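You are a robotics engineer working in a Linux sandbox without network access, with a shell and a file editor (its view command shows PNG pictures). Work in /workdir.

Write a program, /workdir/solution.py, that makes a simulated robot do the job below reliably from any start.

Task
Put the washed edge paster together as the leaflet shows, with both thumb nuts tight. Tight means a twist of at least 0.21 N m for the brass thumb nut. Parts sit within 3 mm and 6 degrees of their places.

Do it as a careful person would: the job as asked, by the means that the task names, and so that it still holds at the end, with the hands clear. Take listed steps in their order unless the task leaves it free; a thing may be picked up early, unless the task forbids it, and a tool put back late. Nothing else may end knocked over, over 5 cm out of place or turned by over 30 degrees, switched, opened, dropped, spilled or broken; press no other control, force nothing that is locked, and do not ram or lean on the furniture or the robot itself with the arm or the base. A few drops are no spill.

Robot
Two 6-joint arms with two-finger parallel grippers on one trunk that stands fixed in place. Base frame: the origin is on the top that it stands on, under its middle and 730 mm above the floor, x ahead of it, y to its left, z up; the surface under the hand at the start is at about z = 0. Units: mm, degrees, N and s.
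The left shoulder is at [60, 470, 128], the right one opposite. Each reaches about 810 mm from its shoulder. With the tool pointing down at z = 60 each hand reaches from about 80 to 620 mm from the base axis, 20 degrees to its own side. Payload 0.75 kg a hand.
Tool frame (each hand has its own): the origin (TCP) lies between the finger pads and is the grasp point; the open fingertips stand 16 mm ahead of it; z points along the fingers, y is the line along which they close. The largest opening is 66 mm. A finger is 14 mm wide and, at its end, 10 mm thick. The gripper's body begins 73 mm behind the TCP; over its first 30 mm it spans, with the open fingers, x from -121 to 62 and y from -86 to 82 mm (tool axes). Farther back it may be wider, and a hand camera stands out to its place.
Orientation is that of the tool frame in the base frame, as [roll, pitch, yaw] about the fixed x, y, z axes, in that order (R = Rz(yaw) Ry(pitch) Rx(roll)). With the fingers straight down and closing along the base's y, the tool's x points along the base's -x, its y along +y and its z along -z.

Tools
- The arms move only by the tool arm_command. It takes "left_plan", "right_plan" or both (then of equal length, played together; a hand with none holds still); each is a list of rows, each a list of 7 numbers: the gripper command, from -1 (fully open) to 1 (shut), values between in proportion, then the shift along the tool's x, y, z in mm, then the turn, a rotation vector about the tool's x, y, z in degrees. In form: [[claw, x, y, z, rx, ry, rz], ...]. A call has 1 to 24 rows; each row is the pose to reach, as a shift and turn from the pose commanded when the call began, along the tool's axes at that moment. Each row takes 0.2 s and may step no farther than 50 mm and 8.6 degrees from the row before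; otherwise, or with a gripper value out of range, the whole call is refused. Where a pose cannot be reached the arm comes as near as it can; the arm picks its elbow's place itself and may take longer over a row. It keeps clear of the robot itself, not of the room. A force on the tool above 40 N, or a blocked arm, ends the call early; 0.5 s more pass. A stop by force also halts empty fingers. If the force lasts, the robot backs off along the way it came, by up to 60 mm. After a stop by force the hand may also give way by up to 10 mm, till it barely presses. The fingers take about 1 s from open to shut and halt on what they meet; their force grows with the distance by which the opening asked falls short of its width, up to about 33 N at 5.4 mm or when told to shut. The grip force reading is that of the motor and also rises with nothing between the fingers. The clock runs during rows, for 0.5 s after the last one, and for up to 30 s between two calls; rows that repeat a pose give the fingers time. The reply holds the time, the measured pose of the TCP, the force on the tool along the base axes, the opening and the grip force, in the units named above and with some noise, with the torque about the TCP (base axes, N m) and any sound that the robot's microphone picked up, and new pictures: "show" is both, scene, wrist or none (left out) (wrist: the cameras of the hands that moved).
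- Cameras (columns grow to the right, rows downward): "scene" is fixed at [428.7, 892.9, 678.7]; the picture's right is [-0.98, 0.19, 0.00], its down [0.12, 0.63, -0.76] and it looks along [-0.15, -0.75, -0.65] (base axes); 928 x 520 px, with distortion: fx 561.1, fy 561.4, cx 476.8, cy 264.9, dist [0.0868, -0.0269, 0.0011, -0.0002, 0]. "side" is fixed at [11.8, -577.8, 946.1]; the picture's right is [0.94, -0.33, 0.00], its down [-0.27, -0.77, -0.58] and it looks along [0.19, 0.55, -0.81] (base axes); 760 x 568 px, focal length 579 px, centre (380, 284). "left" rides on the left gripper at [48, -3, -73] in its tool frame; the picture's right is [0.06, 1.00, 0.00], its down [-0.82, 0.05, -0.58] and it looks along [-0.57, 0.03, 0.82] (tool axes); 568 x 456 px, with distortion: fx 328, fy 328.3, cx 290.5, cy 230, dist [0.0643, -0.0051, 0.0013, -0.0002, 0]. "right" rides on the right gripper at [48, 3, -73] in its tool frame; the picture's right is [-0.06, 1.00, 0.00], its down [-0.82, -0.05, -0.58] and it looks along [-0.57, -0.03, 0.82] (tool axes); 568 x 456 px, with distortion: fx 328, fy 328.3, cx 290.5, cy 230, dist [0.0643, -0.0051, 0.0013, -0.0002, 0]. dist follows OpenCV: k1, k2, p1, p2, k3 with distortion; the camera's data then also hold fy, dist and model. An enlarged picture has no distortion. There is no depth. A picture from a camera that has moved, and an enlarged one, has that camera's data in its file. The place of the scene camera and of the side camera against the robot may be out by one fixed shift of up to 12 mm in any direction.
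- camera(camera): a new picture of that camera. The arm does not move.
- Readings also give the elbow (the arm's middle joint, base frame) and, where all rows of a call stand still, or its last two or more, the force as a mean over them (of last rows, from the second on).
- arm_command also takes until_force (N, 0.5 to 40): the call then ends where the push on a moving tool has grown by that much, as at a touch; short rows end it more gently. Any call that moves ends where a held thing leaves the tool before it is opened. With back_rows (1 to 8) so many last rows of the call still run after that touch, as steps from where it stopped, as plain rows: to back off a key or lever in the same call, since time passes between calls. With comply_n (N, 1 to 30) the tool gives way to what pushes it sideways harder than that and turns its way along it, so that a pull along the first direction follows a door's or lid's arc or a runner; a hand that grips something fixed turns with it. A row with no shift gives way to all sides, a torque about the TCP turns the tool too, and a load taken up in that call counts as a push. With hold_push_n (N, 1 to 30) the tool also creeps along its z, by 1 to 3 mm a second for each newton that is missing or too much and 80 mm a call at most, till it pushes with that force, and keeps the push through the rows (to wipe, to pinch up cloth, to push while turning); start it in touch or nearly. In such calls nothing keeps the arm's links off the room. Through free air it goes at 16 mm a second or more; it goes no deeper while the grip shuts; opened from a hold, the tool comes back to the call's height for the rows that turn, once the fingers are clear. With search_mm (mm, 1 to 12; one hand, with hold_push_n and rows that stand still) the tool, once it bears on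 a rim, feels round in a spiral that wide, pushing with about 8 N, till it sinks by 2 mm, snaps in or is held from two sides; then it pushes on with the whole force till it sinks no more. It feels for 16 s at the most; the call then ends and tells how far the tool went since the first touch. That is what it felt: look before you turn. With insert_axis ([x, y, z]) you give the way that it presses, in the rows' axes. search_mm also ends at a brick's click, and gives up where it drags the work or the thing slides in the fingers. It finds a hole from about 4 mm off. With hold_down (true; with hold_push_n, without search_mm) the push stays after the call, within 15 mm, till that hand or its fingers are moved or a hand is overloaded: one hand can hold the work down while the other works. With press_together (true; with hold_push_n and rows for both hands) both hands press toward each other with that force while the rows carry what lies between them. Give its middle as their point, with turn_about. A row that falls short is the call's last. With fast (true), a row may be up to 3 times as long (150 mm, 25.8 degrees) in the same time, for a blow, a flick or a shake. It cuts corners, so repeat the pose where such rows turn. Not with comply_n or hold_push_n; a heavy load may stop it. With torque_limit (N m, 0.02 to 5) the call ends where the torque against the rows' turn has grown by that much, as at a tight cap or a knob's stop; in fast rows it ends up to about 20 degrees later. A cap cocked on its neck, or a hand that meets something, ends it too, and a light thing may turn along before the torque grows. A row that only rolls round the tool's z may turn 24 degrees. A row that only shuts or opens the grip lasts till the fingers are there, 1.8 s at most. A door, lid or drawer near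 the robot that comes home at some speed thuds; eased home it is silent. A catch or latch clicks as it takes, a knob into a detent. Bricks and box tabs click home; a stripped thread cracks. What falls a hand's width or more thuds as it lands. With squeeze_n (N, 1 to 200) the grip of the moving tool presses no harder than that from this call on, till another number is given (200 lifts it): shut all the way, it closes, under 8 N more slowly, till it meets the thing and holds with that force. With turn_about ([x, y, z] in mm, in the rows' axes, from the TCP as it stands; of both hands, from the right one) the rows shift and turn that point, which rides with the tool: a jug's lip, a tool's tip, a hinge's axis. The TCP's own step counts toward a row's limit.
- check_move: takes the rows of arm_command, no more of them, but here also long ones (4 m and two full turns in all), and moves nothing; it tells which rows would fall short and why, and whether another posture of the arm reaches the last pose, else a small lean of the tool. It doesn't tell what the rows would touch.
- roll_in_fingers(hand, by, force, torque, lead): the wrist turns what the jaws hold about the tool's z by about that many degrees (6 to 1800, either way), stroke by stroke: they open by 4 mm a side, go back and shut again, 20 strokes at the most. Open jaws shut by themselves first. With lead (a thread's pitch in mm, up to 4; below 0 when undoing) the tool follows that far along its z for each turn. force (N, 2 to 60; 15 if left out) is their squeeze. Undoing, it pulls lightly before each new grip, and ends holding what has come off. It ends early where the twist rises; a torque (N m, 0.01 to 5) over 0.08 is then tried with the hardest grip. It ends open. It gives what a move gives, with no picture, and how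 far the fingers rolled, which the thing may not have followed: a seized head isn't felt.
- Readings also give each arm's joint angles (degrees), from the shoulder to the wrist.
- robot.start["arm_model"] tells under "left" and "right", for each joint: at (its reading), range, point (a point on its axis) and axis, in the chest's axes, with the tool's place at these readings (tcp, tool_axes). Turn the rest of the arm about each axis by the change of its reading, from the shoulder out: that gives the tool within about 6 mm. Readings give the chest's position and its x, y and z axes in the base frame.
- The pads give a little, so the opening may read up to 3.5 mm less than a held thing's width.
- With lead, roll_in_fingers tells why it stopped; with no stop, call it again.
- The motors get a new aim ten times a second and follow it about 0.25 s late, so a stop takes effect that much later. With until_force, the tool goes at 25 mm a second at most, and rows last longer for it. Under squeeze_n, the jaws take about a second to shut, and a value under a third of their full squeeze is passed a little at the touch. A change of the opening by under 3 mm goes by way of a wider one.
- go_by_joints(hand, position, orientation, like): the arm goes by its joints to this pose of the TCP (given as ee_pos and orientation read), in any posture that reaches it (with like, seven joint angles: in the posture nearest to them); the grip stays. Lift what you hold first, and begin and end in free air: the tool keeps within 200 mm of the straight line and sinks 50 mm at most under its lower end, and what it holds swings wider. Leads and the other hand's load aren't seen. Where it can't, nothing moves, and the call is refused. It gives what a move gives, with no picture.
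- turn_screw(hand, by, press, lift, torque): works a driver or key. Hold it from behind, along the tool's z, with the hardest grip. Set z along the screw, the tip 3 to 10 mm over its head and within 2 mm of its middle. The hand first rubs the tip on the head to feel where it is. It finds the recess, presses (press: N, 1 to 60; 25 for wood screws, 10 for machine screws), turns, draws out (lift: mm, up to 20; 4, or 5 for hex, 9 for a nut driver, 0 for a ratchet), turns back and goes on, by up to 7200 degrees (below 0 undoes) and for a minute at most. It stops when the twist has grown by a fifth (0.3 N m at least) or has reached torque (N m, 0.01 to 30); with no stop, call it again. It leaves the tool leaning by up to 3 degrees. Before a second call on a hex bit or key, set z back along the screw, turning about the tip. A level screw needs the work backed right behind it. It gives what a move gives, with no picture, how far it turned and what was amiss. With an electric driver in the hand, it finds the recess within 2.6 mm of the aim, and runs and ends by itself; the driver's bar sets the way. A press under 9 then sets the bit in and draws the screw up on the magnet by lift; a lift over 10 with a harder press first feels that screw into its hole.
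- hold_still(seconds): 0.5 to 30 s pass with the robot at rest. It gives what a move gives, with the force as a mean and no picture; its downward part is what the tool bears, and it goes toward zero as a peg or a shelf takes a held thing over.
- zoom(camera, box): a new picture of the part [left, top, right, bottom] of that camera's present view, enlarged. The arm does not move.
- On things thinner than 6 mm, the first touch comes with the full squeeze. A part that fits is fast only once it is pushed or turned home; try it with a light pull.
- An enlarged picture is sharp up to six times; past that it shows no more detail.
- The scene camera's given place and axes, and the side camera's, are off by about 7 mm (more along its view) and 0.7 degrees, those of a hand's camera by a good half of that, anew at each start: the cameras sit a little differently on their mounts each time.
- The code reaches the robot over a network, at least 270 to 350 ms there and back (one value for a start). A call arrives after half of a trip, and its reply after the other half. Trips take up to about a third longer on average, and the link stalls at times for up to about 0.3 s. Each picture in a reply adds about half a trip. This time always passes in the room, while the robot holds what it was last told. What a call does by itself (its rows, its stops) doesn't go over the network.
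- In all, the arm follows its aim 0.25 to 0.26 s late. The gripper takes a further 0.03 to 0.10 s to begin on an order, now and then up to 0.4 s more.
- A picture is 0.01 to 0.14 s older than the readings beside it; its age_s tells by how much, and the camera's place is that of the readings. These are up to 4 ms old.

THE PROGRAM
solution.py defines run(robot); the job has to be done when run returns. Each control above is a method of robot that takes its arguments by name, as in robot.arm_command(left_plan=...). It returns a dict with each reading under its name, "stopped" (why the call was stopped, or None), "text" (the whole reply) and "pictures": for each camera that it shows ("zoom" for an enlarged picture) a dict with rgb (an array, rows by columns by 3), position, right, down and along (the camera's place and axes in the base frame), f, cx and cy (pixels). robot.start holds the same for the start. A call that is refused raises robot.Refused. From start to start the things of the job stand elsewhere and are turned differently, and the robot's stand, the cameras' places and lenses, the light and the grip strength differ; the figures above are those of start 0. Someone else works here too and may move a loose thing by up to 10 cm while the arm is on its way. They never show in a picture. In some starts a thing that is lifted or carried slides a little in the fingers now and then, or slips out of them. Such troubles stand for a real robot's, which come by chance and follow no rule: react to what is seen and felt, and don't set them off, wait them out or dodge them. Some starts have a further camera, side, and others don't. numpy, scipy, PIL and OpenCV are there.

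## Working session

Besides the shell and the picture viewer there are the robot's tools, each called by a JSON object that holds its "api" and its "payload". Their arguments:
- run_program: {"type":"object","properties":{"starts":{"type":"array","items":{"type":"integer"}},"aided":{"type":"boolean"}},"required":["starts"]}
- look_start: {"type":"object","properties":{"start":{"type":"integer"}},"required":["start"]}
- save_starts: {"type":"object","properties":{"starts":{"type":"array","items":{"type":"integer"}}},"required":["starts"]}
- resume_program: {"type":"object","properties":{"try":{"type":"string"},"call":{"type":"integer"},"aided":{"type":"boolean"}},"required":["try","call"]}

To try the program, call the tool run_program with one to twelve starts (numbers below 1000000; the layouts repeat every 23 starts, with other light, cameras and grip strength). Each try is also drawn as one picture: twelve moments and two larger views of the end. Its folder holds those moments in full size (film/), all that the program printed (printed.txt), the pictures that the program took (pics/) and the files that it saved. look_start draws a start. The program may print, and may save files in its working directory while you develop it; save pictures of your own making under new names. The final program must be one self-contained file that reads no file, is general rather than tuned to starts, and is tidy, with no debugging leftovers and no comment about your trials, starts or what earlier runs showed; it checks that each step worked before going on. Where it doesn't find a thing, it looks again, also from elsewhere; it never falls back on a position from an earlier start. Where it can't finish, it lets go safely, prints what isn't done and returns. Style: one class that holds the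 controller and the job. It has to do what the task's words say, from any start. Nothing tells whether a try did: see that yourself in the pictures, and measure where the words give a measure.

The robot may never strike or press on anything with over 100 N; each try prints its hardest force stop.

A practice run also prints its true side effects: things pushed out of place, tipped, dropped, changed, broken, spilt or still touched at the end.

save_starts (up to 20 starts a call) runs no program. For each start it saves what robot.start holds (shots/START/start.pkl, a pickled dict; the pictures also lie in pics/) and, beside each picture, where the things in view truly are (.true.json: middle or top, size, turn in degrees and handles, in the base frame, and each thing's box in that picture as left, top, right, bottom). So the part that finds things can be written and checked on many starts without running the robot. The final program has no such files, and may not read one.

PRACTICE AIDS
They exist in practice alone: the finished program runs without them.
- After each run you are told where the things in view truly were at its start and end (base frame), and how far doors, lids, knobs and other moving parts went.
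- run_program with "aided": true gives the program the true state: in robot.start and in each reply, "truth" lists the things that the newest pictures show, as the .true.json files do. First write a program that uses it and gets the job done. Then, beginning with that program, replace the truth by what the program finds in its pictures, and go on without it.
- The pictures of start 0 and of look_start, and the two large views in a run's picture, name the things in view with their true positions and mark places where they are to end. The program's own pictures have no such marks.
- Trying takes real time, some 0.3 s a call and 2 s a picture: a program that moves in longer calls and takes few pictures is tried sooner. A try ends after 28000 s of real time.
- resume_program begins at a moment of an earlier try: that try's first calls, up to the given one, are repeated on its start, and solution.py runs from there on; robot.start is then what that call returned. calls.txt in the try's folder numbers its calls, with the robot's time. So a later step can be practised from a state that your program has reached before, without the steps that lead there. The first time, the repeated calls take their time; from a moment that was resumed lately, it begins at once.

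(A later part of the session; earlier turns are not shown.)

```bash
cd /workdir; wc src/*; cat src/a_geom.py src/b_view.py
```

```text
   178    817   7184 src/a_geom.py
   263   1819  14139 src/b_view.py
   242   1895  13301 src/c_models.py
   170   1074   8368 src/d_arm.py
   299   1696  13644 src/e_plan.py
   176   1170   9614 src/f_find.py
   772   4175  39813 src/g_job.py
  2100  12646 106063 total
import functools
import itertools
from types import SimpleNamespace as Record

import cv2
import numpy as np
from scipy.ndimage import gaussian_filter1d, maximum_filter1d
from scipy.spatial import ConvexHull
from scipy.spatial.transform import Rotation

X, Y, Z = np.eye(3)
DOWN = np.diag([-1.0, 1.0, -1.0, 1.0])


# ---------------------------------------------------------------- poses (4 x 4, mm, degrees)

def shift(x=0.0, y=0.0, z=0.0):
    pose = np.eye(4)
    pose[:3, 3] = x, y, z
    return pose


def turn(axis, degrees):
    pose = np.eye(4)
    pose[:3, :3] = cv2.Rodrigues(np.radians(degrees) * np.asarray(axis, float))[0]
    return pose


def inv(pose):
    out = np.eye(4)
    out[:3, :3] = pose[:3, :3].T
    out[:3, 3] = -pose[:3, :3].T @ pose[:3, 3]
    return out


def carry(pose, points):
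    return points @ pose[:3, :3].T + pose[:3, 3]


def from_step(step):
    """The pose that shifts by step[:3] and turns by the rotation vector step[3:]."""
    pose = turn(step[3:], 1.0)
    pose[:3, 3] = step[:3]
    return pose


def to_step(pose):
    return np.r_[pose[:3, 3], np.degrees(Rotation.from_matrix(pose[:3, :3]).as_rotvec())]


def unit(vectors):
    return vectors / (np.linalg.norm(vectors, axis=-1, keepdims=True) + 1e-12)


def yaw_of(pose):
    return np.degrees(np.arctan2(pose[1, 0], pose[0, 0]))


def flattened(pose):
    """The nearest pose that stands upright on the table."""
    return shift(*pose[:2, 3]) @ turn(Z, yaw_of(pose))


def wrap(degrees):
    return (degrees + 180.0) % 360.0 - 180.0


# ---------------------------------------------------------------- shapes: unions of convex solids

def solid(corners, colour=None, rounding=0.0):
    """A convex solid. One without a colour is only kept clear of, and never looked for in a picture."""
    return Record(corners=np.array(corners, float), colour=colour, rounding=rounding)


def block(xs, ys, zs, colour=None, rounding=0.0):
    return solid(list(itertools.product(xs, ys, zs)), colour, rounding)


def circle(radius, sides):
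    angles = np.arange(sides) * 2 * np.pi / sides
    return radius * np.c_[np.cos(angles), np.sin(angles)]


def peg(x, y, profile, colour=None, sides=16):
    """An upright round solid; profile lists (z, radius)."""
    return solid([(x + a, y + b, z) for z, r in profile for a, b in circle(r, sides)], colour)


def drum(profile, colour, sides=24):
    """A round solid about the x axis; profile lists (x, radius)."""
    return solid([(x, a, b) for x, r in profile for a, b in circle(r, sides)], colour)


def faces_and_edges(corners):
    hull = ConvexHull(corners)
    _, first, face_of = np.unique(hull.equations.round(5) + 0.0, axis=0, return_index=True, return_inverse=True)
    planes, face_of, edges = hull.equations[first], face_of.ravel(), []
    for i, triangle in enumerate(hull.simplices):
        for k, j in enumerate(hull.neighbors[i]):
            if j > i and planes[face_of[i], :3] @ planes[face_of[j], :3] < 0.99999:
                a, b = np.delete(triangle, k)
                edges.append((corners[a], corners[b], planes[face_of[i], :3], planes[face_of[j], :3]))
    return planes, edges


def depth_inside(shape, points):
    """How deep each point lies in the shape (below 0: about how far outside)."""
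    height = shape.planes[:, :3] @ points.T + shape.planes[:, 3:]
    return -np.min([face.max(axis=0) for face in np.split(height, shape.first_plane[1:])], axis=0)


def make_shape(solids, rims=(), spacing=1.0, coarse=5.0):
    """Planes for ray and clearance tests, and points along the edges that a camera can see.

    rims are further outlines on its top or bottom, such as holes, as (corner points, colour)."""
    planes, rows, colours, wire = [], [], [], []

    def add_edge(a, b, normal_a, normal_b, rounding, colour):
        count = max(1, round(np.linalg.norm(b - a) / spacing))
        for share in (np.arange(count) + 0.5) / count:
            rows.append(np.r_[a + share * (b - a), unit(b - a), normal_a, normal_b, rounding])
            colours.append(colour)

    for part in solids:
        faces, edges = faces_and_edges(part.corners)
        planes.append(faces)
        for edge in edges:
            wire.append(np.linspace(edge[0], edge[1], int(np.linalg.norm(edge[1] - edge[0]) / coarse) + 2))
            if part.colour:
                add_edge(*edge, part.rounding, part.colour)
    for outline, colour in rims:
        facing = Z if outline[0, 2] > 0 else -Z
        for a, b in zip(outline, np.roll(outline, -1, axis=0)):
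            add_edge(a, b, facing, facing, -1.0, colour)
    corners = np.vstack([part.corners for part in solids])
    shape = Record(solids=solids, planes=np.vstack(planes), low=corners.min(axis=0), high=corners.max(axis=0),
                   first_plane=np.cumsum([0] + [len(p) for p in planes[:-1]]), corners=corners)
    wire = np.vstack(wire)
    shape.wire = wire[np.unique((wire / 2).round(), axis=0, return_index=True)[1]]
    shape.middle = (shape.low + shape.high) / 2
    shape.radius = np.linalg.norm(corners - shape.middle, axis=1).max()
    if rows:
        rows = np.array(rows)
        points, normal_a, normal_b, rim = rows[:, :3], rows[:, 6:9], rows[:, 9:12], rows[:, 12] < 0
        overlap = (normal_a * normal_b).sum(axis=1, keepdims=True)
        covered = sum(depth_inside(shape, points + 0.15 * face + 0.3 * unit(overlap * face - other)) > 0
                      for face, other in ((normal_a, normal_b), (normal_b, normal_a)))
        keep = np.flatnonzero(rim | (covered == 0))
        keep = np.random.default_rng(0).permutation(keep)
        shape.edge = Record(point=points[keep], along=rows[keep, 3:6], normal_a=normal_a[keep],
                            normal_b=normal_b[keep], rounding=np.maximum(rows[keep, 12], 0), rim=rim[keep],
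                            colour=np.array(colours)[keep])
    return shape


def gap_between(shape_a, pose_a, shape_b, pose_b, far=30.0):
    """About how far apart two shapes are; below 0 where they overlap, and at most far."""
    if np.linalg.norm(carry(pose_a, shape_a.middle) - carry(pose_b, shape_b.middle)) > (
            shape_a.radius + shape_b.radius + far):
        return far
    gap, between = far, inv(pose_b) @ pose_a
    for shape, points in ((shape_b, carry(between, shape_a.wire)), (shape_a, carry(inv(between), shape_b.wire))):
        points = points[((points > shape.low - gap) & (points < shape.high + gap)).all(axis=1)]
        if len(points):
            gap = min(gap, -depth_inside(shape, points).max())
    return gap


def hidden_by(shape, eye, points, margin=0.0):
    """Whether the shape, grown by margin, lies between the eye and each point (all in the shape's axes)."""
    normals = shape.planes[:, :3].astype(np.float32)
    start = normals @ eye.astype(np.float32) + (shape.planes[:, 3] - margin).astype(np.float32)
    slope = (points - eye).astype(np.float32) @ normals.T
    slope[np.abs(slope) < 1e-6] = 1e-6
    cross = -start / slope
    enter = np.maximum.reduceat(np.where(slope < 0, cross, 0.0), shape.first_plane, axis=1)
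    leave = np.minimum.reduceat(np.where(slope > 0, cross, 1.0), shape.first_plane, axis=1)
    return (enter < leave).any(axis=1)


# ---------------------------------------------------------------- pictures

def camera_pose(picture):
    pose = np.eye(4)
    u, _, vt = np.linalg.svd(np.c_[picture["right"], picture["down"], picture["along"]])
    pose[:3, :3], pose[:3, 3] = u @ vt, picture["position"]
    return pose


def make_view(picture, white=None):
    """A picture with its lens, as log brightness and two colour shares, white balanced on the grey table."""
    rgb = np.asarray(picture["rgb"], np.float32) + 6.0
    if white is None:
        sample = rgb[::4, ::4].reshape(-1, 3)
        sample = sample[(sample.min(axis=1) > 65) & (sample.max(axis=1) < 1.35 * sample.min(axis=1))]
        white = np.median(sample / sample.mean(axis=1, keepdims=True), axis=0) if len(sample) > 50 else np.ones(3)
    rgb = cv2.GaussianBlur(rgb / np.float32(white), (0, 0), 0.7)
    red, green, blue = cv2.split(rgb)
    total = red + green + blue
    tone = cv2.merge([np.log(total / 3), 2.12 * (red - green) / total, 1.22 * (red + green - 2 * blue) / total])
    return Record(rgb=picture["rgb"], tone=tone, white=white, pose=camera_pose(picture), size=rgb.shape[1::-1],
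                  focal=np.array([picture["f"], picture.get("fy", picture["f"])]), masks={}, slopes=None,
                  centre=np.array([picture["cx"], picture["cy"]]) - 0.5,
                  dist=np.array(picture.get("dist", np.zeros(5)), float))


def project(view, points):
    """Pixels of points given in the camera's axes."""
    depth = np.maximum(points[..., 2], 1.0)
    x, y = points[..., 0] / depth, points[..., 1] / depth
    k1, k2, p1, p2, fx, fy, cx, cy = np.r_[view.dist[:4], view.focal, view.centre].tolist()
    square = np.minimum(x * x + y * y, 2.0)
    gain = 1 + square * (k1 + k2 * square) + 2 * p1 * y + 2 * p2 * x
    return np.stack([(x * gain + p2 * square) * fx + cx, (y * gain + p1 * square) * fy + cy], axis=-1)


def in_picture(view, pixels, border=2):
    columns, rows = pixels[..., 0], pixels[..., 1]
    return (np.minimum(columns, rows) >= border) & (columns < view.size[0] - border) & (rows < view.size[1] - border)


HUES = {"green": (188, 22, 0.14), "blue": (246, 14, 0.28), "red": (33, 9, 0.28), "gold": (73, 8, 0.42),
        "wood": (57, 6, 0.28)}
GREYS = ("steel", "white", "black")


def colour_mask(view, colour):
    """How well, from 0 to 1, each pixel has the colour. Paper is what outshines the table."""
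    if colour not in view.masks:
        a, b = view.tone[..., 1], view.tone[..., 2]
        strength = np.hypot(a, b)
        if colour in HUES:
            hue, width, least = HUES[colour]
            off = np.abs(wrap(np.degrees(np.arctan2(b, a)) - hue))
            mask = np.clip(2.0 - off / width, 0, 1) * np.clip(2 * strength / least - 1, 0, 1)
        else:
            mask = np.clip(2.5 - strength / 0.1, 0, 1)
        if colour == "paper":
            light = view.tone[..., 0]
            mask *= np.clip((light - np.percentile(light[light > light.mean() - 0.2], 30)) / 0.2 - 0.6, 0, 1)
        view.masks[colour] = mask.astype(np.float32)
    return view.masks[colour]


def sample(image, pixels):
    pixels = pixels.astype(np.float32)
    return cv2.remap(image, pixels[..., 0], pixels[..., 1], cv2.INTER_LINEAR, borderMode=cv2.BORDER_REPLICATE)


def outline_mask(view, shape, pose):
    """The pixels that the shape covers when it has this pose in the camera's axes."""
    mask = np.zeros(view.size[::-1], np.uint8)
    for part in shape.solids:
        corners = carry(pose, part.corners)
        ahead, behind = corners[corners[:, 2] > 10], corners[corners[:, 2] <= 10, None]
        if len(ahead):
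            cuts = behind + (ahead - behind) * (10 - behind[..., 2:]) / (ahead[:, 2:] - behind[..., 2:])
            pixels = project(view, np.vstack([ahead, cuts.reshape(-1, 3)]))
            cv2.fillConvexPoly(mask, cv2.convexHull((pixels * 8).round().astype(np.int32)), 1, shift=3)
    return mask


def visible_edges(view, shape, pose, screens=(), most=500, whole=False):
    """The edge points of a shape that this view shows (whole: also beyond its border). Poses are in its axes.

    screens lists (shape, pose, margin) of other things that may stand in the way."""
    edge, eye = shape.edge, inv(pose)[:3, 3]
    sight = unit(edge.point - eye)
    face_a, face_b = -(edge.normal_a * sight).sum(axis=1), -(edge.normal_b * sight).sum(axis=1)
    contour = face_a * face_b < 0
    sharp = (edge.normal_a * edge.normal_b).sum(axis=1) < 0.8
    crease = (np.minimum(face_a, face_b) > 0.08) & (sharp | edge.rim) & (edge.colour != "black")
    side = np.cross(sight, edge.along)
    index = np.flatnonzero((contour | crease) & (np.linalg.norm(side, axis=1) > 0.25))
    if not whole:
        index = index[in_picture(view, project(view, carry(pose, edge.point[index])), 3)]
    index = index[:3 * most]
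    middle = unit(edge.normal_a[index] + edge.normal_b[index])
    side = unit(side[index])
    side *= np.where((side * middle).sum(axis=1) < 0, -1, 1)[:, None]
    clear = ~hidden_by(shape, eye, edge.point[index] + 0.2 * middle - 0.3 * sight[index])
    points = edge.point[index] + edge.rounding[index, None] * (
        np.where(contour[index, None], side, middle) - np.sqrt(2) * middle)
    seen = carry(pose, points)
    clear &= seen[:, 2] > 20
    for other, other_pose, margin in screens:
        back = inv(other_pose)
        clear[clear] = ~hidden_by(other, back[:3, 3], carry(back, seen[clear]), margin)
    keep = np.flatnonzero(clear)[:most]
    index, points, seen, side = index[keep], points[keep], seen[keep], side[keep]
    pixels = project(view, seen)
    tangent = unit(project(view, seen + 0.1 * edge.along[index] @ pose[:3, :3].T) - pixels)
    normal = np.c_[tangent[:, 1], -tangent[:, 0]]
    outward = project(view, seen + 0.1 * side @ pose[:3, :3].T) - pixels
    normal *= np.where((normal * outward).sum(axis=1) < 0, -1, 1)[:, None]
    outer = contour[index] & ~hidden_by(shape, eye, eye + 1.6 * (edge.point[index] + 1.5 * side - eye))
    return Record(index=index, point=points, pixel=pixels, normal=normal, contour=contour[index], outer=outer,
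                  colour=edge.colour[index])


def slopes_of(view):
    if view.slopes is None:
        weighted = view.tone * np.float32([1.0, 1.3, 1.3])
        view.slopes = [cv2.Scharr(weighted, -1, *order, scale=1 / 32) for order in ((1, 0), (0, 1))]
    return view.slopes


def edge_strength(view, edges, reach):
    """For each edge point, how much the picture looks like that edge at -reach .. reach pixels across it.

    Gives the slope of the plain brightness, which peaks right on an edge, and how good an edge would be there."""
    normal = edges.normal[:, None, :]
    tangent = normal[..., ::-1] * (1, -1)
    line = edges.pixel[:, None, :] + np.arange(-reach, reach + 1)[None, :, None] * normal
    slope_x, slope_y = (sum(sample(s, line + k * tangent) for k in (-2, -1, 0, 1, 2)) / 5 for s in slopes_of(view))
    across = np.linalg.norm(slope_x * normal[..., :1] + slope_y * normal[..., 1:], axis=2)
    along = np.linalg.norm(slope_x * tangent[..., :1] + slope_y * tangent[..., 1:], axis=2)
    weight = np.clip(1.5 - 2.5 * along / (across + 1e-4), 0, 1) * in_picture(view, line)
    for colour in set(edges.colour):
        rows = edges.colour == colour
        mask = colour_mask(view, colour)
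        inner, beyond = (sample(mask, line[rows] + k * normal[rows]) for k in (-2.5, 2.5))
        if colour in HUES:
            weight[rows] *= np.where(edges.outer[rows, None], inner * (1 - 0.85 * beyond), inner * beyond)
        else:
            weight[rows] *= 0.15 + 0.85 * inner
    return across * np.exp(sample(view.tone, line)[..., 0]), weight * across ** 2 / (across ** 2 + 0.02 ** 2)


def find_peaks(slope, merit, count=6):
    """The strongest few edges on each search line: where they are (pixels) and how good (0 to 1)."""
    before, here, after = slope[:, :-2], slope[:, 1:-1], slope[:, 2:]
    good = np.where((here > before) & (here >= after), merit[:, 1:-1], 0)
    place = np.arange(here.shape[1]) - here.shape[1] // 2 + 0.5 * (after - before) / np.maximum(
        2 * here - before - after, 1e-6) * (good > 0)
    best = np.argsort(-good, axis=1)[:, :count]
    return np.take_along_axis(place, best, 1), np.take_along_axis(good, best, 1)


def edge_jacobian(view, edges, pose):
    """Pixels that each edge point moves across its edge for a step of the shape in its own axes."""
    seen = carry(pose, edges.point)
    scale = edges.normal * view.focal / seen[:, 2:]
    pull = np.c_[scale, -(scale * seen[:, :2]).sum(axis=1) / seen[:, 2]] @ pose[:3, :3]
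    return np.c_[pull, np.radians(np.cross(edges.point, pull))]


def settle(jacobian, place, good, starts, offset, widths, worth):
    """From each start, climb to the nearest step that lays the edges on peaks. Steps are in units of the prior."""
    steps = starts
    for width in widths:
        miss = place[None] - (steps @ jacobian.T).astype(np.float32)[..., None]
        like = good[None] * np.exp(-0.5 * (miss / width) ** 2)
        total = like.sum(axis=2) + 0.15
        share = like.sum(axis=2) / total * worth / width ** 2
        pull = (like * miss).sum(axis=2) / total * worth / width ** 2
        stiffness = np.einsum("sn,ni,nj->sij", share, jacobian, jacobian, optimize=True) + np.eye(len(offset))
        steps = steps + np.linalg.solve(stiffness, (pull @ jacobian - steps - offset)[..., None])[..., 0]
    score = worth * np.log(total / 0.15).sum(axis=1) - 0.5 * ((steps + offset) ** 2).sum(axis=1)
    return steps, score, stiffness, like.max(axis=2)


def best_starts(jacobian, place, good, offset, reach, rng, keep=10):
    """Search the whole prior, from coarse to fine, for the steps that lay most edges on peaks."""
    table = np.zeros((len(place), 2 * reach + 1), np.float32)
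    np.maximum.at(table, (np.arange(len(place))[:, None], np.clip(place.round().astype(int) + reach, 0, 2 * reach)),
                  good)
    rows, size = np.arange(len(place)) * table.shape[1], len(offset)
    moves, directions = np.linalg.eigh(jacobian.T @ jacobian / len(place))
    moves = np.sqrt(np.maximum(moves, 1e-9))
    steps = np.vstack([np.zeros(size), 1.2 * rng.normal(size=(2500, size)) - offset])
    width = max(moves.max() / 5, 1.0)
    while True:
        field = gaussian_filter1d(maximum_filter1d(table, int(width) * 2 + 1, axis=1), 0.6 * width, axis=1)
        columns = np.clip((steps @ jacobian.T).round().astype(int) + reach, 0, 2 * reach)
        score = field.ravel()[rows + columns].mean(axis=1) - 0.003 * ((steps + offset) ** 2).sum(axis=1)
        steps = steps[np.argsort(-score)[:60]]
        if width <= 1.0:
            break
        width = max(width / 1.7, 1.0)
        spread = np.minimum(1.3 * width / moves, 0.6)
        steps = np.vstack([steps, np.repeat(steps, 25, axis=0) + rng.normal(size=(1500, size)) * spread @ directions.T])
    chosen = [steps[0]]
    for step in steps[1:]:
        if len(chosen) < keep and min(np.linalg.norm((step - other) @ directions * moves) for other in chosen) > 1.0:
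            chosen.append(step)
    return np.array(chosen)


def fit_shape(views, shape, guess, spread, search=True, most=400):
    """Lay a shape's edges on the pictures.

    views lists (view, the camera's pose, screens) in the axes of guess. spread (6 x k) is the square root of
    the guess's covariance, as steps in the shape's own axes. Gives the pose, its covariance and the share of
    the edges that were found."""
    rng = np.random.default_rng(1)
    offset, pose = np.zeros(spread.shape[1]), guess
    fit = Record(pose=guess, support=0.0, outer_support=0.0, count=0, covariance=spread @ spread.T, score=0.0)
    for stage in ("wide", "near", "fine") if search else ("near", "fine"):
        seen = []
        for view, camera, screens in views:
            back = inv(camera)
            edges = visible_edges(view, shape, back @ pose, [(s, back @ p, m) for s, p, m in screens], most)
            if len(edges.index) >= 8:
                seen.append((view, edges, edge_jacobian(view, edges, back @ pose) @ spread))
        if not seen:
            return fit
        jacobian = np.vstack([item[2] for item in seen])
        doubt = np.percentile(np.linalg.norm(jacobian, axis=1), 90)
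        reach = int(np.clip({"wide": 3 * doubt + 4, "near": min(doubt + 4, 9), "fine": 4}[stage], 4, 110))
        peaks = [find_peaks(*edge_strength(view, edges, reach + 1), count=min(reach // 2 + 1, 12))
                 for view, edges, _ in seen]
        place, good = (np.vstack(column).astype(np.float32) for column in zip(*peaks))
        worth = min(1.0, 60.0 / len(place))
        if stage == "fine":
            starts, widths = np.zeros((1, len(offset))), (1.2, 1.0, 0.8, 0.8, 0.8, 0.8)
        else:
            narrow = 1.0 if stage == "wide" else min(1.0, 3.0 / doubt)
            starts = narrow * best_starts(jacobian * narrow, place, good, offset * narrow, reach, rng)
            widths = (2.0, 1.5, 1.2, 1.0, 1.0)
        steps, score, stiffness, found = settle(jacobian, place, good, starts, offset, widths, worth)
        best = np.argmax(score)
        offset, pose = offset + steps[best], pose @ from_step(spread @ steps[best])
    outer = np.concatenate([edges.outer for _, edges, _ in seen])
    found = np.minimum(found[best] / 0.4, 1.0)
    return Record(pose=pose, support=found.mean(), outer_support=found[outer].mean() if outer.any() else 0.0,
                  count=len(found), covariance=spread @ np.linalg.inv(stiffness[best]) @ spread.T,
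                  score=score[best], surprise=np.linalg.norm(offset))


def spread_of(millimetres, degrees, axes=np.eye(4)):
    """A spread (6 x 6) for shifts along and turns about the given axes, which are a pose in the shape's own."""
    spread = np.zeros((6, 6))
    spread[:3, :3] = spread[3:, 3:] = axes[:3, :3]
    spread[:3, 3:] = np.radians(np.cross(axes[:3, 3], axes[:3, :3].T).T)
    return spread * np.r_[np.broadcast_to(millimetres, 3), np.broadcast_to(degrees, 3)]


def root_of(covariance):
    sizes, directions = np.linalg.eigh(covariance)
    return directions * np.sqrt(np.maximum(sizes, 1e-9))
```

```bash
cd /workdir; cat src/c_models.py src/d_arm.py
```

```text
# ---------------------------------------------------------------- the edge paster and what stands around it

def frame_shape():
    """Origin under the middle of the base plate; x to the right and y to the rear, seen from the label."""
    parts = [block((-105, 105), (-80, 80), (0, 14), "green", 3.0)]

    def wall(xs, ys, top, rounding=0.4):
        parts.append(block(xs, ys, (13.99, top), "green", rounding))

    for side in (-1, 1):
        def across(*values):
            return [side * value for value in values]

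        wall(across(71.85, 84.15), (19.9, 41.7), 93, 1.0)
        wall(across(71.85, 84.15), (-25.7, -3.9), 93, 1.0)
        wall(across(71.85, 84.15), (-25.7, 41.7), 34, 1.0)
        parts.append(peg(78 * side, 31, [(92.99, 4), (117.8, 4), (119, 3)], "steel"))
        parts.append(peg(78 * side, -15, [(92.99, 3), (99.8, 3), (101.8, 2)], "steel"))
        wall(across(46.6, 50.6), (-10, 26), 22)
        wall((-30, 30), np.add(8, across(28.1, 32)), 22)
        wall(across(40.6, 45.6), (42.2, 67.6), 26)
        for xs, ys in (((40.5, 44.5), (-73.4, -22.7)), ((53.6, 57.6), (-73.4, -22.7)),
                       ((40.5, 57.6), (-73.4, -69.6)), ((40.5, 57.6), (-26.6, -22.7))):
            wall(across(*xs), ys, 26)
    wall((-45.6, 45.6), (62.6, 67.6), 26)
    wall((-30, 30), (39.9, 43.4), 22)
    return make_shape(parts, spacing=1.5)


def bearing_shape(colour, floor, height):
    parts = [block((-13, 13), (-11.1, 11.1), (0, floor), colour)]
    for side in (-1, 1):
        cheek = [(5.5, floor - 0.01), (11.1, floor - 0.01), (11.1, height), (7.2, height), (5.5, height - 1.7)]
        parts.append(solid([(x, side * y, z) for x in (-13, 13) for y, z in cheek], colour))
        flange = [(8.3, 0), (13, 0), (13, height), (6.8, height), (6.8, 3)]
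        parts += [solid([(end * x, side * y, z) for y in (11.09, 16) for x, z in flange], colour) for end in (-1, 1)]
    return make_shape(parts, spacing=0.5)


def roller_shape(radius, knob):
    parts = [drum([(-94, 5), (101 if knob else 94, 5)], "steel", 16),
             drum([(-64, 6.5), (-62, 8), (62, 8), (64, 6.5)], "steel"),
             drum([(-38, radius - 0.7), (-37.3, radius), (37.3, radius), (38, radius - 0.7)], "steel", 36)]
    if knob:
        parts.append(drum([(100, 24.6), (101.3, 25.9), (112.7, 25.9), (114, 24.6)], "red", 36))
    return make_shape(parts)


def rounded_outline(half_x, half_y, radius, z):
    corner = circle(radius, 16)
    return np.array([(sx * (half_x - radius) + corner[k % 16, 0], sy * (half_y - radius) + corner[k % 16, 1], z)
                     for first, (sx, sy) in enumerate(((1, 1), (-1, 1), (-1, -1), (1, -1)))
                     for k in range(4 * first, 4 * first + 5)])


def trough_shape():
    return make_shape([solid(np.vstack([rounded_outline(46, 27.5, 2.5, z) for z in (0, 26)]), "white", 0.6)])


def keeper_shape():
    holes = [(np.c_[circle(4.6, 24) + (0, y), np.full(24, z)], "steel") for y in (-23, 23) for z in (0, 12)]
    return make_shape([block((-11, 11), (-36, 36), (0, 12), "steel", 0.3)], holes, 0.7)


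def nut_shape():
    parts = [peg(0, 0, [(5.5, 13.75), (17, 13.75)], "gold", 24), peg(0, 0, [(0, 8.5), (5.51, 8.5)], "gold", 24)]
    return make_shape(parts, [(np.c_[circle(4.25, 24), np.full(24, z)], "gold") for z in (0, 17)], 0.5)


def wiper_shape():
    return make_shape([block((-40, 40), (0, 10), (0, 75), "red", 1.2), block((-40, 40), (0, 18), (0, 14), "red", 1.2),
                       block((-37, 37), (-17.5, 0.01), (35, 39), "red", 0.5)])


def feed_table_shape():
    legs = [block((45 * side, 53 * side), (-27, 15), (0, 56), "gold", 0.5) for side in (-1, 1)]
    return make_shape([block((-53, 53), (-27, 27), (50, 56), "gold", 0.5),
                       block((-4, 4), (-27, 11), (50, 78), "gold", 0.5)] + legs)


def cradle_shape():
    parts = [block((-75, 75), (-62, 62), (0, 8.5), "wood", 0.3)]
    for xs in ((-57.5, -47.5), (47.5, 57.5)):
        parts.append(block(xs, (-59, 59), (8.49, 26), "wood"))
        parts += [block(xs, ys, (25.99, 36), "wood") for ys in ((-59, -46), (-27, -12), (12, 27), (46, 59))]
    return make_shape(parts, spacing=1.5)


def leaflet_shape():
    board = [(x, y, z) for x in (-210, 210) for y, z in ((-96.5, 3), (-93, 0), (46.5, 262), (43, 265))]
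    return make_shape([solid(board, "paper"), block((-175, 175), (-90, 96), (0, 4))], spacing=3.0, coarse=15.0)


def open_tips_shape():
    """The outline of the wide open fingertips, exact as the hand's own camera sees it."""
    corners = ((8.5, 32.95, 16), (-1.4, 32.45, 16), (-1.4, 32.95, 16), (18.1, 52, -30), (-16.3, 36.3, -30))
    shape = make_shape([solid([(x, side * y, z) for x, y, z in corners], "black") for side in (-1, 1)], spacing=0.5)
    shape.edge = Record(**{name: rows[shape.edge.point[:, 2] > -29] for name, rows in vars(shape.edge).items()})
    return shape


def finger_solids(opening, sections):
    """A solid for each finger; sections lists (z, the span in x, the span in y from the pad outward)."""
    return [solid([(x, side * (opening / 2 + y), z) for z, xs, ys in sections for x in xs for y in ys])
            for side in (-1, 1)]


@functools.lru_cache(maxsize=None)
def finger_shape(opening):
    """Both fingers as the hand's camera sees them, opened by a whole number of millimetres."""
    front = ((FINGERTIP, (-1.5, 8.5), (0, 1.2)), (-30, (-18, 18.1), (3.4, 19)), (-44, (-25, 21), (4.5, 23)))
    root = ((-44, (-25, 25.5), (5.5, 26.5)), (-59, (-27, 27), (6.5, 26.5)), (-74, (-22, 22), (7, 26.5)))
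    return make_shape(finger_solids(opening, front) + finger_solids(opening, root))


@functools.lru_cache(maxsize=None)
def hand_shape(opening):
    rail = [(a * x, b * y, z) for x, y in ((22, 80), (31, 15)) for a in (-1, 1) for b in (-1, 1) for z in (-74, -108)]
    housing = ((-121, -102), (-100, -89), (-28, -103), (-28, -125), (-118, -138))
    camera = ((52, -68), (30, -76), (30, -86), (53, -92), (64, -81))
    finger = ((FINGERTIP, (-7, 8.5), (0, 10)), (-47, (-26, 27), (4.7, 26.5)), (-74, (-22, 22), (6.5, 26.5)))
    return make_shape(finger_solids(opening, finger) + [
        solid(rail), solid([(x, y, z) for x, z in housing for y in (-23, 23)]),
        solid([(x, y, z) for x, z in camera for y in (-10, 10)]), block((-34, 34), (-42, 42), (-235, -108))],
        coarse=6.0)


def grasps_round(point, axis, width, bite=6.0, cost=0.0, across=2.5):
    """Grasps that close along the axis on the point, from every side; the fingertips pass it by bite."""
    side = np.roll(axis, 1)
    level = np.eye(4)
    level[:3] = np.c_[np.cross(axis, side), axis, side, point]
    return [(level @ turn(Y, angle) @ turn(Z, flip) @ shift(-across, 0, bite - FINGERTIP), width, cost)
            for angle in range(0, 360, 10) for flip in (0, 180)]


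def resting_poses(shape, centre, twins):
    """The different ways in which a shape with this centre of mass can lie on the table, upright first."""
    planes, downs, rests = faces_and_edges(shape.corners)[0], [], []
    for plane in planes[np.argsort(planes[:, 2])]:
        down, height = plane[:3], plane[:3] @ centre + plane[3]
        stable = (planes[:, :3] @ (centre - height * down) + planes[:, 3]).max() < 1e-3
        if stable and height > -60 and all((twins[:, :3, :3] @ down @ other).max() < 0.985 for other in downs):
            axis = np.cross(down, -Z) if abs(down[2]) < 0.9999 else X
            downs.append(down)
            rests.append(shift(z=-plane[3]) @ turn(unit(axis), np.degrees(np.arccos(np.clip(-down[2], -1, 1)))))
    return rests


def make_kind(name, shape, colour, centre=(0, 0, 0), grasps=(), twins=(np.eye(4),), round_about=None, mark=None,
              yaws=None):
    """twins are the turns that lay the part onto itself; round_about is the axis of a round part; mark is a
    point amid its colour."""
    kind = Record(name=name, shape=shape, colour=colour, twins=np.array(twins), round_about=round_about, yaws=yaws,
                  centre=np.array(centre, float), mark=np.array(mark or centre, float), rests=[np.eye(4)])
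    if grasps:
        kind.grasps, kind.widths, kind.costs = (np.array(column) for column in zip(*grasps))
        kind.rests = resting_poses(shape, kind.centre, kind.twins)
    return kind


def make_thing(kind, pose):
    """One thing on the table. seat is its place in the frame once it is there; done, that it was seen to sit right."""
    return Record(kind=kind, pose=pose, seat=None, done=False, tight=False, resets=0)


FINGERTIP, PAD_MIDDLE = 16.0, 2.5
HALF_TURNS = [np.eye(4), turn(Z, 180)]
ROLLS = [turn(X, angle) for angle in range(0, 360, 10)]

FRAME = make_kind("frame", frame_shape(), "green", (0, 0, 14))
CRADLE = make_kind("cradle", cradle_shape(), "wood", (0, 0, 9), twins=HALF_TURNS)
LEAFLET = make_kind("leaflet", leaflet_shape(), "paper", (0, -82, 30), yaws=(-110, -70))
TROUGH = make_kind(
    "trough", trough_shape(), "white", (0, 0, 10),
    grasps_round((0, 0, 20), Y, 55) + grasps_round((15, 0, 11), Y, 55, 5, 2.0)
    + grasps_round((0, 25, 13), Z, 26, 7, 3.0), HALF_TURNS)
BRASS_BEARING = make_kind(
    "brass bearing", bearing_shape("gold", 12.5, 24), "gold", (0, 0, 11),
    grasps_round((0, 0, 9), X, 26, 5) + grasps_round((9, 0, 12), Y, 32, 5, 3.0), HALF_TURNS)
BLUE_BEARING = make_kind(
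    "blue bearing", bearing_shape("blue", 22.5, 34), "blue", (0, 0, 15),
    grasps_round((0, 0, 19), X, 26, 5) + grasps_round((0, 10, 27), X, 26, 5, 1.0)
    + grasps_round((9, 0, 17), Y, 32, 5, 3.0), HALF_TURNS)
STEEL_ROLLER = make_kind(
    "steel roller", roller_shape(18, True), "red", (10, 0, 0),
    grasps_round((10, 0, 0), Y, 36, 7.5) + grasps_round((28, 0, 0), Y, 36, 7.5, 2.0)
    + grasps_round((-12, 0, 0), Y, 36, 7.5, 3.0) + grasps_round((51, 0, 0), Y, 16, 7, 5.0), ROLLS, X, (107, 0, 0))
RUBBER_ROLLER = make_kind(
    "rubber roller", roller_shape(15, False), "steel", (0, 0, 0),
    grasps_round((0, 0, 0), Y, 30, 8) + grasps_round((28, 0, 0), Y, 30, 8, 2.0) + grasps_round((51, 0, 0), Y, 16, 7, 5.0),
    [half @ roll for half in HALF_TURNS for roll in ROLLS], X)
KEEPER = make_kind(
    "keeper plate", keeper_shape(), "steel", (0, 0, 6),
    grasps_round((0, 0, 6), X, 22, 3) + grasps_round((0, 22, 8), X, 22, 3, 3.0) + grasps_round((2, 10, 6), Z, 12, 4, 3.0),
    HALF_TURNS + [shift(z=12) @ turn(axis, 180) for axis in (X, Y)])
NUT = make_kind(
    "thumb nut", nut_shape(), "gold", (0, 0, 10),
    grasps_round((0, 0, 11), X, 27.5, 5, across=0.0) + grasps_round((0, 0, 7.5), X, 27.5, 3.5, 3.0, 0.0),
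    [turn(Z, angle) for angle in range(0, 360, 15)], Z)
FEED_TABLE = make_kind(
    "feed table", feed_table_shape(), "gold", (0, -3, 43),
    grasps_round((0, -5, 66), X, 8, 7) + grasps_round((0, -18, 68), X, 8, 6, 2.0)
    + [grasp for side in (-1, 1) for grasp in grasps_round((49 * side, -12, 25), X, 8, 6, 3.0)
       + grasps_round((35 * side, 0, 53), Y, 54, 6, 3.0)])
WIPER = make_kind(
    "wiper", wiper_shape(), "red", (0, 5, 34),
    grasps_round((0, 5, 64), Y, 10, 8) + [
        grasp for side in (-1, 1) for grasp in grasps_round((22 * side, 5, 64), Y, 10, 8, 2.0)
        + grasps_round((18 * side, -10, 37), Z, 4, 4, 3.0) + grasps_round((18 * side, 15.5, 7), Z, 14, 3, 3.0)])

# The leaflet's steps: the part, its places in the frame, and the height of its origin where it first meets the frame.
STEPS = [(TROUGH, [(0, 8, 14)], 22),
         (BRASS_BEARING, [(-78, 8, 34), (78, 8, 34)], 93),
         (STEEL_ROLLER, [(0, 8, 51.5)], 64),
         (BLUE_BEARING, [(-78, 8, 58), (78, 8, 58)], 93),
         (RUBBER_ROLLER, [(0, 8, 85.5)], 98),
         (KEEPER, [(-78, 8, 93), (78, 8, 93)], 119),
         (NUT, [(-78, 31, 112), (78, 31, 112)], 119),
         (FEED_TABLE, [(0, -42, 14)], 26),
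         (WIPER, [(0, 44, 14)], 26)]
# Where a part does not go in, it is tried again at these offsets: across the fingers, and from finger to finger.
TRIALS = [[(0, 0), (1.2, 0), (-1.2, 0)], [(0, 0), (0.6, 0.9), (-0.6, -0.9)], [(2, 0), (-2, 0), (0, 0)],
          [(-0.6, 0.9), (0.6, -0.9), (0, 0)]]
# A nut drops to its place above, and is screwed down from there onto the keeper plate.
KEEPER_TOP, THREAD_PITCH, TIGHT = 105.0, 1.5, 0.21
# How many there are of each kind, in the order in which they are best told apart.
STOCK = [(LEAFLET, 1), (CRADLE, 1), (FEED_TABLE, 1), (WIPER, 1), (STEEL_ROLLER, 1), (BLUE_BEARING, 2), (NUT, 2),
         (BRASS_BEARING, 2), (TROUGH, 1), (RUBBER_ROLLER, 1), (KEEPER, 2)]

PEDESTAL = make_shape([peg(0, 0, [(-128, 112), (-112, 112)], sides=8), peg(0, 0, [(-112, 76), (-45, 76)], sides=12),
                       peg(0, 0, [(-45, 62), (35, 55)], sides=12), block((-215, -60), (-55, 55), (-128, -60))],
                      coarse=12.0)
UPPER_ARM = make_shape([block((-22, 22), (-22, 22), (30, 290)), block((-30, 85), (-48, 48), (270, 330))], coarse=12.0)
MAST = make_shape([peg(0, 0, [(0, 49), (58, 49)], sides=12), peg(0, 0, [(58, 35), (95, 35)], sides=12),
                   solid([(x + a, b, z) for x, z in ((-10, 95), (-145, 600)) for a, b in circle(28, 8)])], coarse=12.0)
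# Where leaflets may stand. The hands never look from there, and keep out of it until the job's own has been found.
BACK_OF_TABLE = make_shape(
    [solid([(x, y, z) for y in (-1000, 1000) for x, z in ((440, 0), (570, 275), (800, 275), (800, 0))])], coarse=25.0)
OPEN_TIPS = open_tips_shape()


# ---------------------------------------------------------------- the arms

LINKS = (((0, 0, 0), Z), ((0, 0, 0), Y), ((59.55, 0, 300), Y), ((0, 0, 300), Z), ((0, 0, 0), Y), ((0, 0, 0), Z))
HAND_LENGTH = 199.7
JOINT_SIGNS = {"left": (-1, 1, 1, -1, 1, -1), "right": (1, 1, 1, 1, 1, 1)}
LOWEST = np.array([-150.0, -80.0, 30.0, -110.0, 15.0, -168.0])
HIGHEST = np.array([150.0, 68.5, 168.0, 110.0, 122.0, 168.0])
JOINT_PLAY = np.array([0.05, 0.1, 0.12, 0.05, 0.05, 0.05])
# How far each hidden error may be: the joints' zeros, the shoulder's pose, the hand's pose on the wrist.
ERROR_SIZES = np.array([2.0, 1.0, 1.3, 3.0, 1.6, 2.6, 4, 4, 2, 0.3, 0.3, 0.1, 1.5, 1.5, 1.5, 0.3, 0.3, 0.3])
FRAME_DOUBT = np.diag([15.0, 15.0, 0, 0, 0, 3.0])[:, [0, 1, 5]]


def link_poses(shoulder, joints):
    poses = [shoulder]
    for (offset, axis), angle in zip(LINKS, joints):
        link = turn(axis, angle)
        link[:3, 3] = offset
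        poses.append(poses[-1] @ link)
    return poses[1:]


def tool_pose(shoulder, joints):
    return link_poses(shoulder, joints)[-1] @ shift(z=HAND_LENGTH)


def solve_joints(shoulder, tools):
    """The joint angles, elbow up, for any stack of tool poses. Out of reach, the elbow comes out straight."""
    local = inv(shoulder) @ tools
    x, y, z = np.moveaxis(local[..., :3, 3] - HAND_LENGTH * local[..., :3, 2], -1, 0)
    upper, fore, crook = np.hypot(59.55, 300), 300.0, np.arctan2(59.55, 300)
    bend = np.arccos(np.clip((x * x + y * y + z * z - upper ** 2 - fore ** 2) / (2 * upper * fore), -1, 1))
    waist = np.arctan2(y, x)
    lift = np.arctan2(np.hypot(x, y), z) - np.arctan2(fore * np.sin(bend), upper + fore * np.cos(bend))
    cos, sin = np.cos([waist, lift + bend])[..., None], np.sin([waist, lift + bend])[..., None]
    outward = cos[0] * local[..., 0, :3] + sin[0] * local[..., 1, :3]
    row_x = cos[1] * outward - sin[1] * local[..., 2, :3]
    row_y = cos[0] * local[..., 1, :3] - sin[0] * local[..., 0, :3]
    row_z = sin[1] * outward + cos[1] * local[..., 2, :3]
    return np.degrees(np.stack([waist, lift - crook, bend + crook, np.arctan2(row_y[..., 2], row_x[..., 2]),
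                                np.arccos(np.clip(row_z[..., 2], -1, 1)),
                                np.arctan2(row_z[..., 1], -row_z[..., 0])], axis=-1))


def tool_effects(shoulder, joints, point):
    """How a point of the tool shifts (mm) and the tool turns for a degree of each joint (6 x 6, base axes)."""
    poses = link_poses(shoulder, joints)
    axes = np.array([pose[:3, :3] @ axis for pose, (_, axis) in zip(poses, LINKS)])
    arms = carry(poses[-1], point + HAND_LENGTH * Z) - np.array([pose[:3, 3] for pose in poses])
    return np.c_[np.radians(np.cross(axes, arms)), axes].T


def read_joints(reply, hand, shoulder):
    """The joint readings, which come in tenths of a degree, sharpened by the reading of the tool's place."""
    joints = np.delete(reply[hand + "_joint angles"], 2) * JOINT_SIGNS[hand]
    effects = tool_effects(shoulder, joints, np.zeros(3))[:3]
    miss = reply[hand + "_ee_pos"] - tool_pose(shoulder, joints)[:3, 3]
    return joints + effects.T @ np.linalg.solve(effects @ effects.T + 8 * np.eye(3), miss)


def gravity_sag(joints):
    """By how many degrees the soft joints hang below their aim."""
    upper, fore = np.sin(np.radians([joints[1] + 11, joints[1] + joints[2]]))
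    return np.array([0, 0.9 * upper + 0.63 * fore, 0.47 * fore, 0, 0, 0])


def friction_lag(joints):
    """By about how many degrees friction holds the joints back."""
    return 0.48 * np.abs(gravity_sag(joints)) + (0.09, 0.23, 0.21, 0.14, 0.16, 0.15)


def make_arm(hand, start):
    """An arm as its readings have it (drawn_...) and as it truly stands (shoulder, zeros, tip, mount)."""
    chest = shift(*start["chest position"]).round()
    shoulder = chest @ shift(*start["arm_model"][hand]["point"][1])
    joints = read_joints(start, hand, shoulder)
    mount = inv(tool_pose(shoulder, joints)) @ camera_pose(start["pictures"][hand])
    arm = Record(hand=hand, drawn_shoulder=shoulder, drawn_mount=mount, mount=mount,
                 lens=make_view(start["pictures"][hand]),
                 reading=joints, intent=joints, aim=joints - gravity_sag(joints), leaning=np.zeros(6), adrift=True,
                 claw=-1.0, opening=start[hand + "_opening"], load=None)
    return with_errors(arm, np.zeros(len(ERROR_SIZES)))


def with_errors(arm, errors):
    sizes = errors * ERROR_SIZES
    arm.errors, arm.zeros = errors, sizes[:6]
    arm.shoulder, arm.tip = arm.drawn_shoulder @ from_step(sizes[6:12]), from_step(sizes[12:])
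    return arm


def tool_at(arm, joints):
    """Where the tool truly is at these joint readings."""
    return tool_pose(arm.shoulder, joints + arm.zeros) @ arm.tip


def joints_for(arm, tools):
    return solve_joints(arm.shoulder, tools @ inv(arm.tip)) - arm.zeros


def strain(arm, joints):
    """A cost that grows near the joints' limits and is infinite beyond them."""
    room = np.minimum(joints - LOWEST, HIGHEST - joints)
    room[..., 2] = np.minimum(room[..., 2], joints[..., 2] + arm.zeros[2] - LOWEST[2])
    cost = np.exp(-np.maximum(room, 0) / (5, 2, 8, 25, 6, 5)) @ (1, 1, 3, 1, 1, 1)
    return np.where(room.min(axis=-1) < 0, np.inf, cost)


def lean_into_reach(arm, tool, most=40.0):
    """Joints that bring the TCP there with the hand tipped toward the shoulder as little as may be, or None."""
    joints = joints_for(arm, tool)
    if np.isfinite(strain(arm, joints)):
        return joints
    x, y = unit(tool[:2, 3] - arm.shoulder[:2, 3])
    leans = Rotation.from_rotvec(np.radians(np.arange(0.1, most, 0.1))[:, None] * (y, -x, 0)).as_matrix()
    tools = np.repeat(tool[None], len(leans), axis=0)
    tools[:, :3, :3] = leans @ tool[:3, :3]
    joints = joints_for(arm, tools)
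    within = np.flatnonzero(np.isfinite(strain(arm, joints)))
    return joints[within[0]] if len(within) else None


def fine_step(arm, tool, point):
    """Joints that bring a point of the tool to where this pose has it.

    The three heavy joints cannot make a small step well, least of all backward: the others make up for them."""
    goal = lean_into_reach(arm, tool)
    if goal is None:
        return None
    change, effects = goal - arm.reading, tool_effects(arm.shoulder, arm.reading + arm.zeros, point)
    levers, weighted = np.linalg.norm(effects[:3], axis=0), effects * np.c_[[5, 5, 1.3, 2.5, 2.5, 2.5]]
    wanted, free = weighted @ change, np.ones(6, bool)
    for _ in range(3):
        free[:3] &= (np.abs(change) * levers > np.where(change * arm.leaning < 0, 2.0, 0.6))[:3]
        change = np.zeros(6)
        change[free] = np.linalg.lstsq(weighted[:, free], wanted, rcond=1e-2)[0]
    return arm.reading + change


def frame_in_camera(arm, errors, joints, frame):
    trial = with_errors(Record(**vars(arm)), errors)
    return inv(tool_at(trial, joints) @ trial.mount) @ frame


def error_effects(arms, arm, joints, frame):
    """The step of the frame, as this arm's camera sees it, for each hidden error of the arms and of its own place."""
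    back = inv(frame_in_camera(arm, arm.errors, joints, frame))
    own = np.array([to_step(back @ frame_in_camera(arm, arm.errors + nudge, joints, frame)) / 0.01
                    for nudge in 0.01 * np.eye(len(arm.errors))]).T
    return np.hstack([own * (other is arm) for other in arms] + [FRAME_DOUBT])


def fit_errors(arms, sightings, frame):
    """Find the hidden errors that explain all sightings of the frame. Gives its pose, and their covariance."""
    floor = np.diag([0.4, 0.4, 0.5, 0.12, 0.12, 0.12]) ** 2
    for _ in range(3):
        pull = -np.concatenate([arm.errors for arm in arms] + [np.zeros(3)])
        stiffness = np.eye(len(pull))
        for arm, joints, seen, covariance in sightings:
            effects = error_effects(arms, arm, joints, frame)
            miss = to_step(inv(frame_in_camera(arm, arm.errors, joints, frame)) @ seen)
            weight = np.linalg.inv(covariance + floor)
            stiffness, pull = stiffness + effects.T @ weight @ effects, pull + effects.T @ weight @ miss
        step = np.linalg.solve(stiffness, pull)
        for arm, change in zip(arms, np.split(step[:-3], len(arms))):
            with_errors(arm, arm.errors + change)
        frame = frame @ from_step(FRAME_DOUBT @ step[-3:])
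    return frame, np.linalg.inv(stiffness)
```

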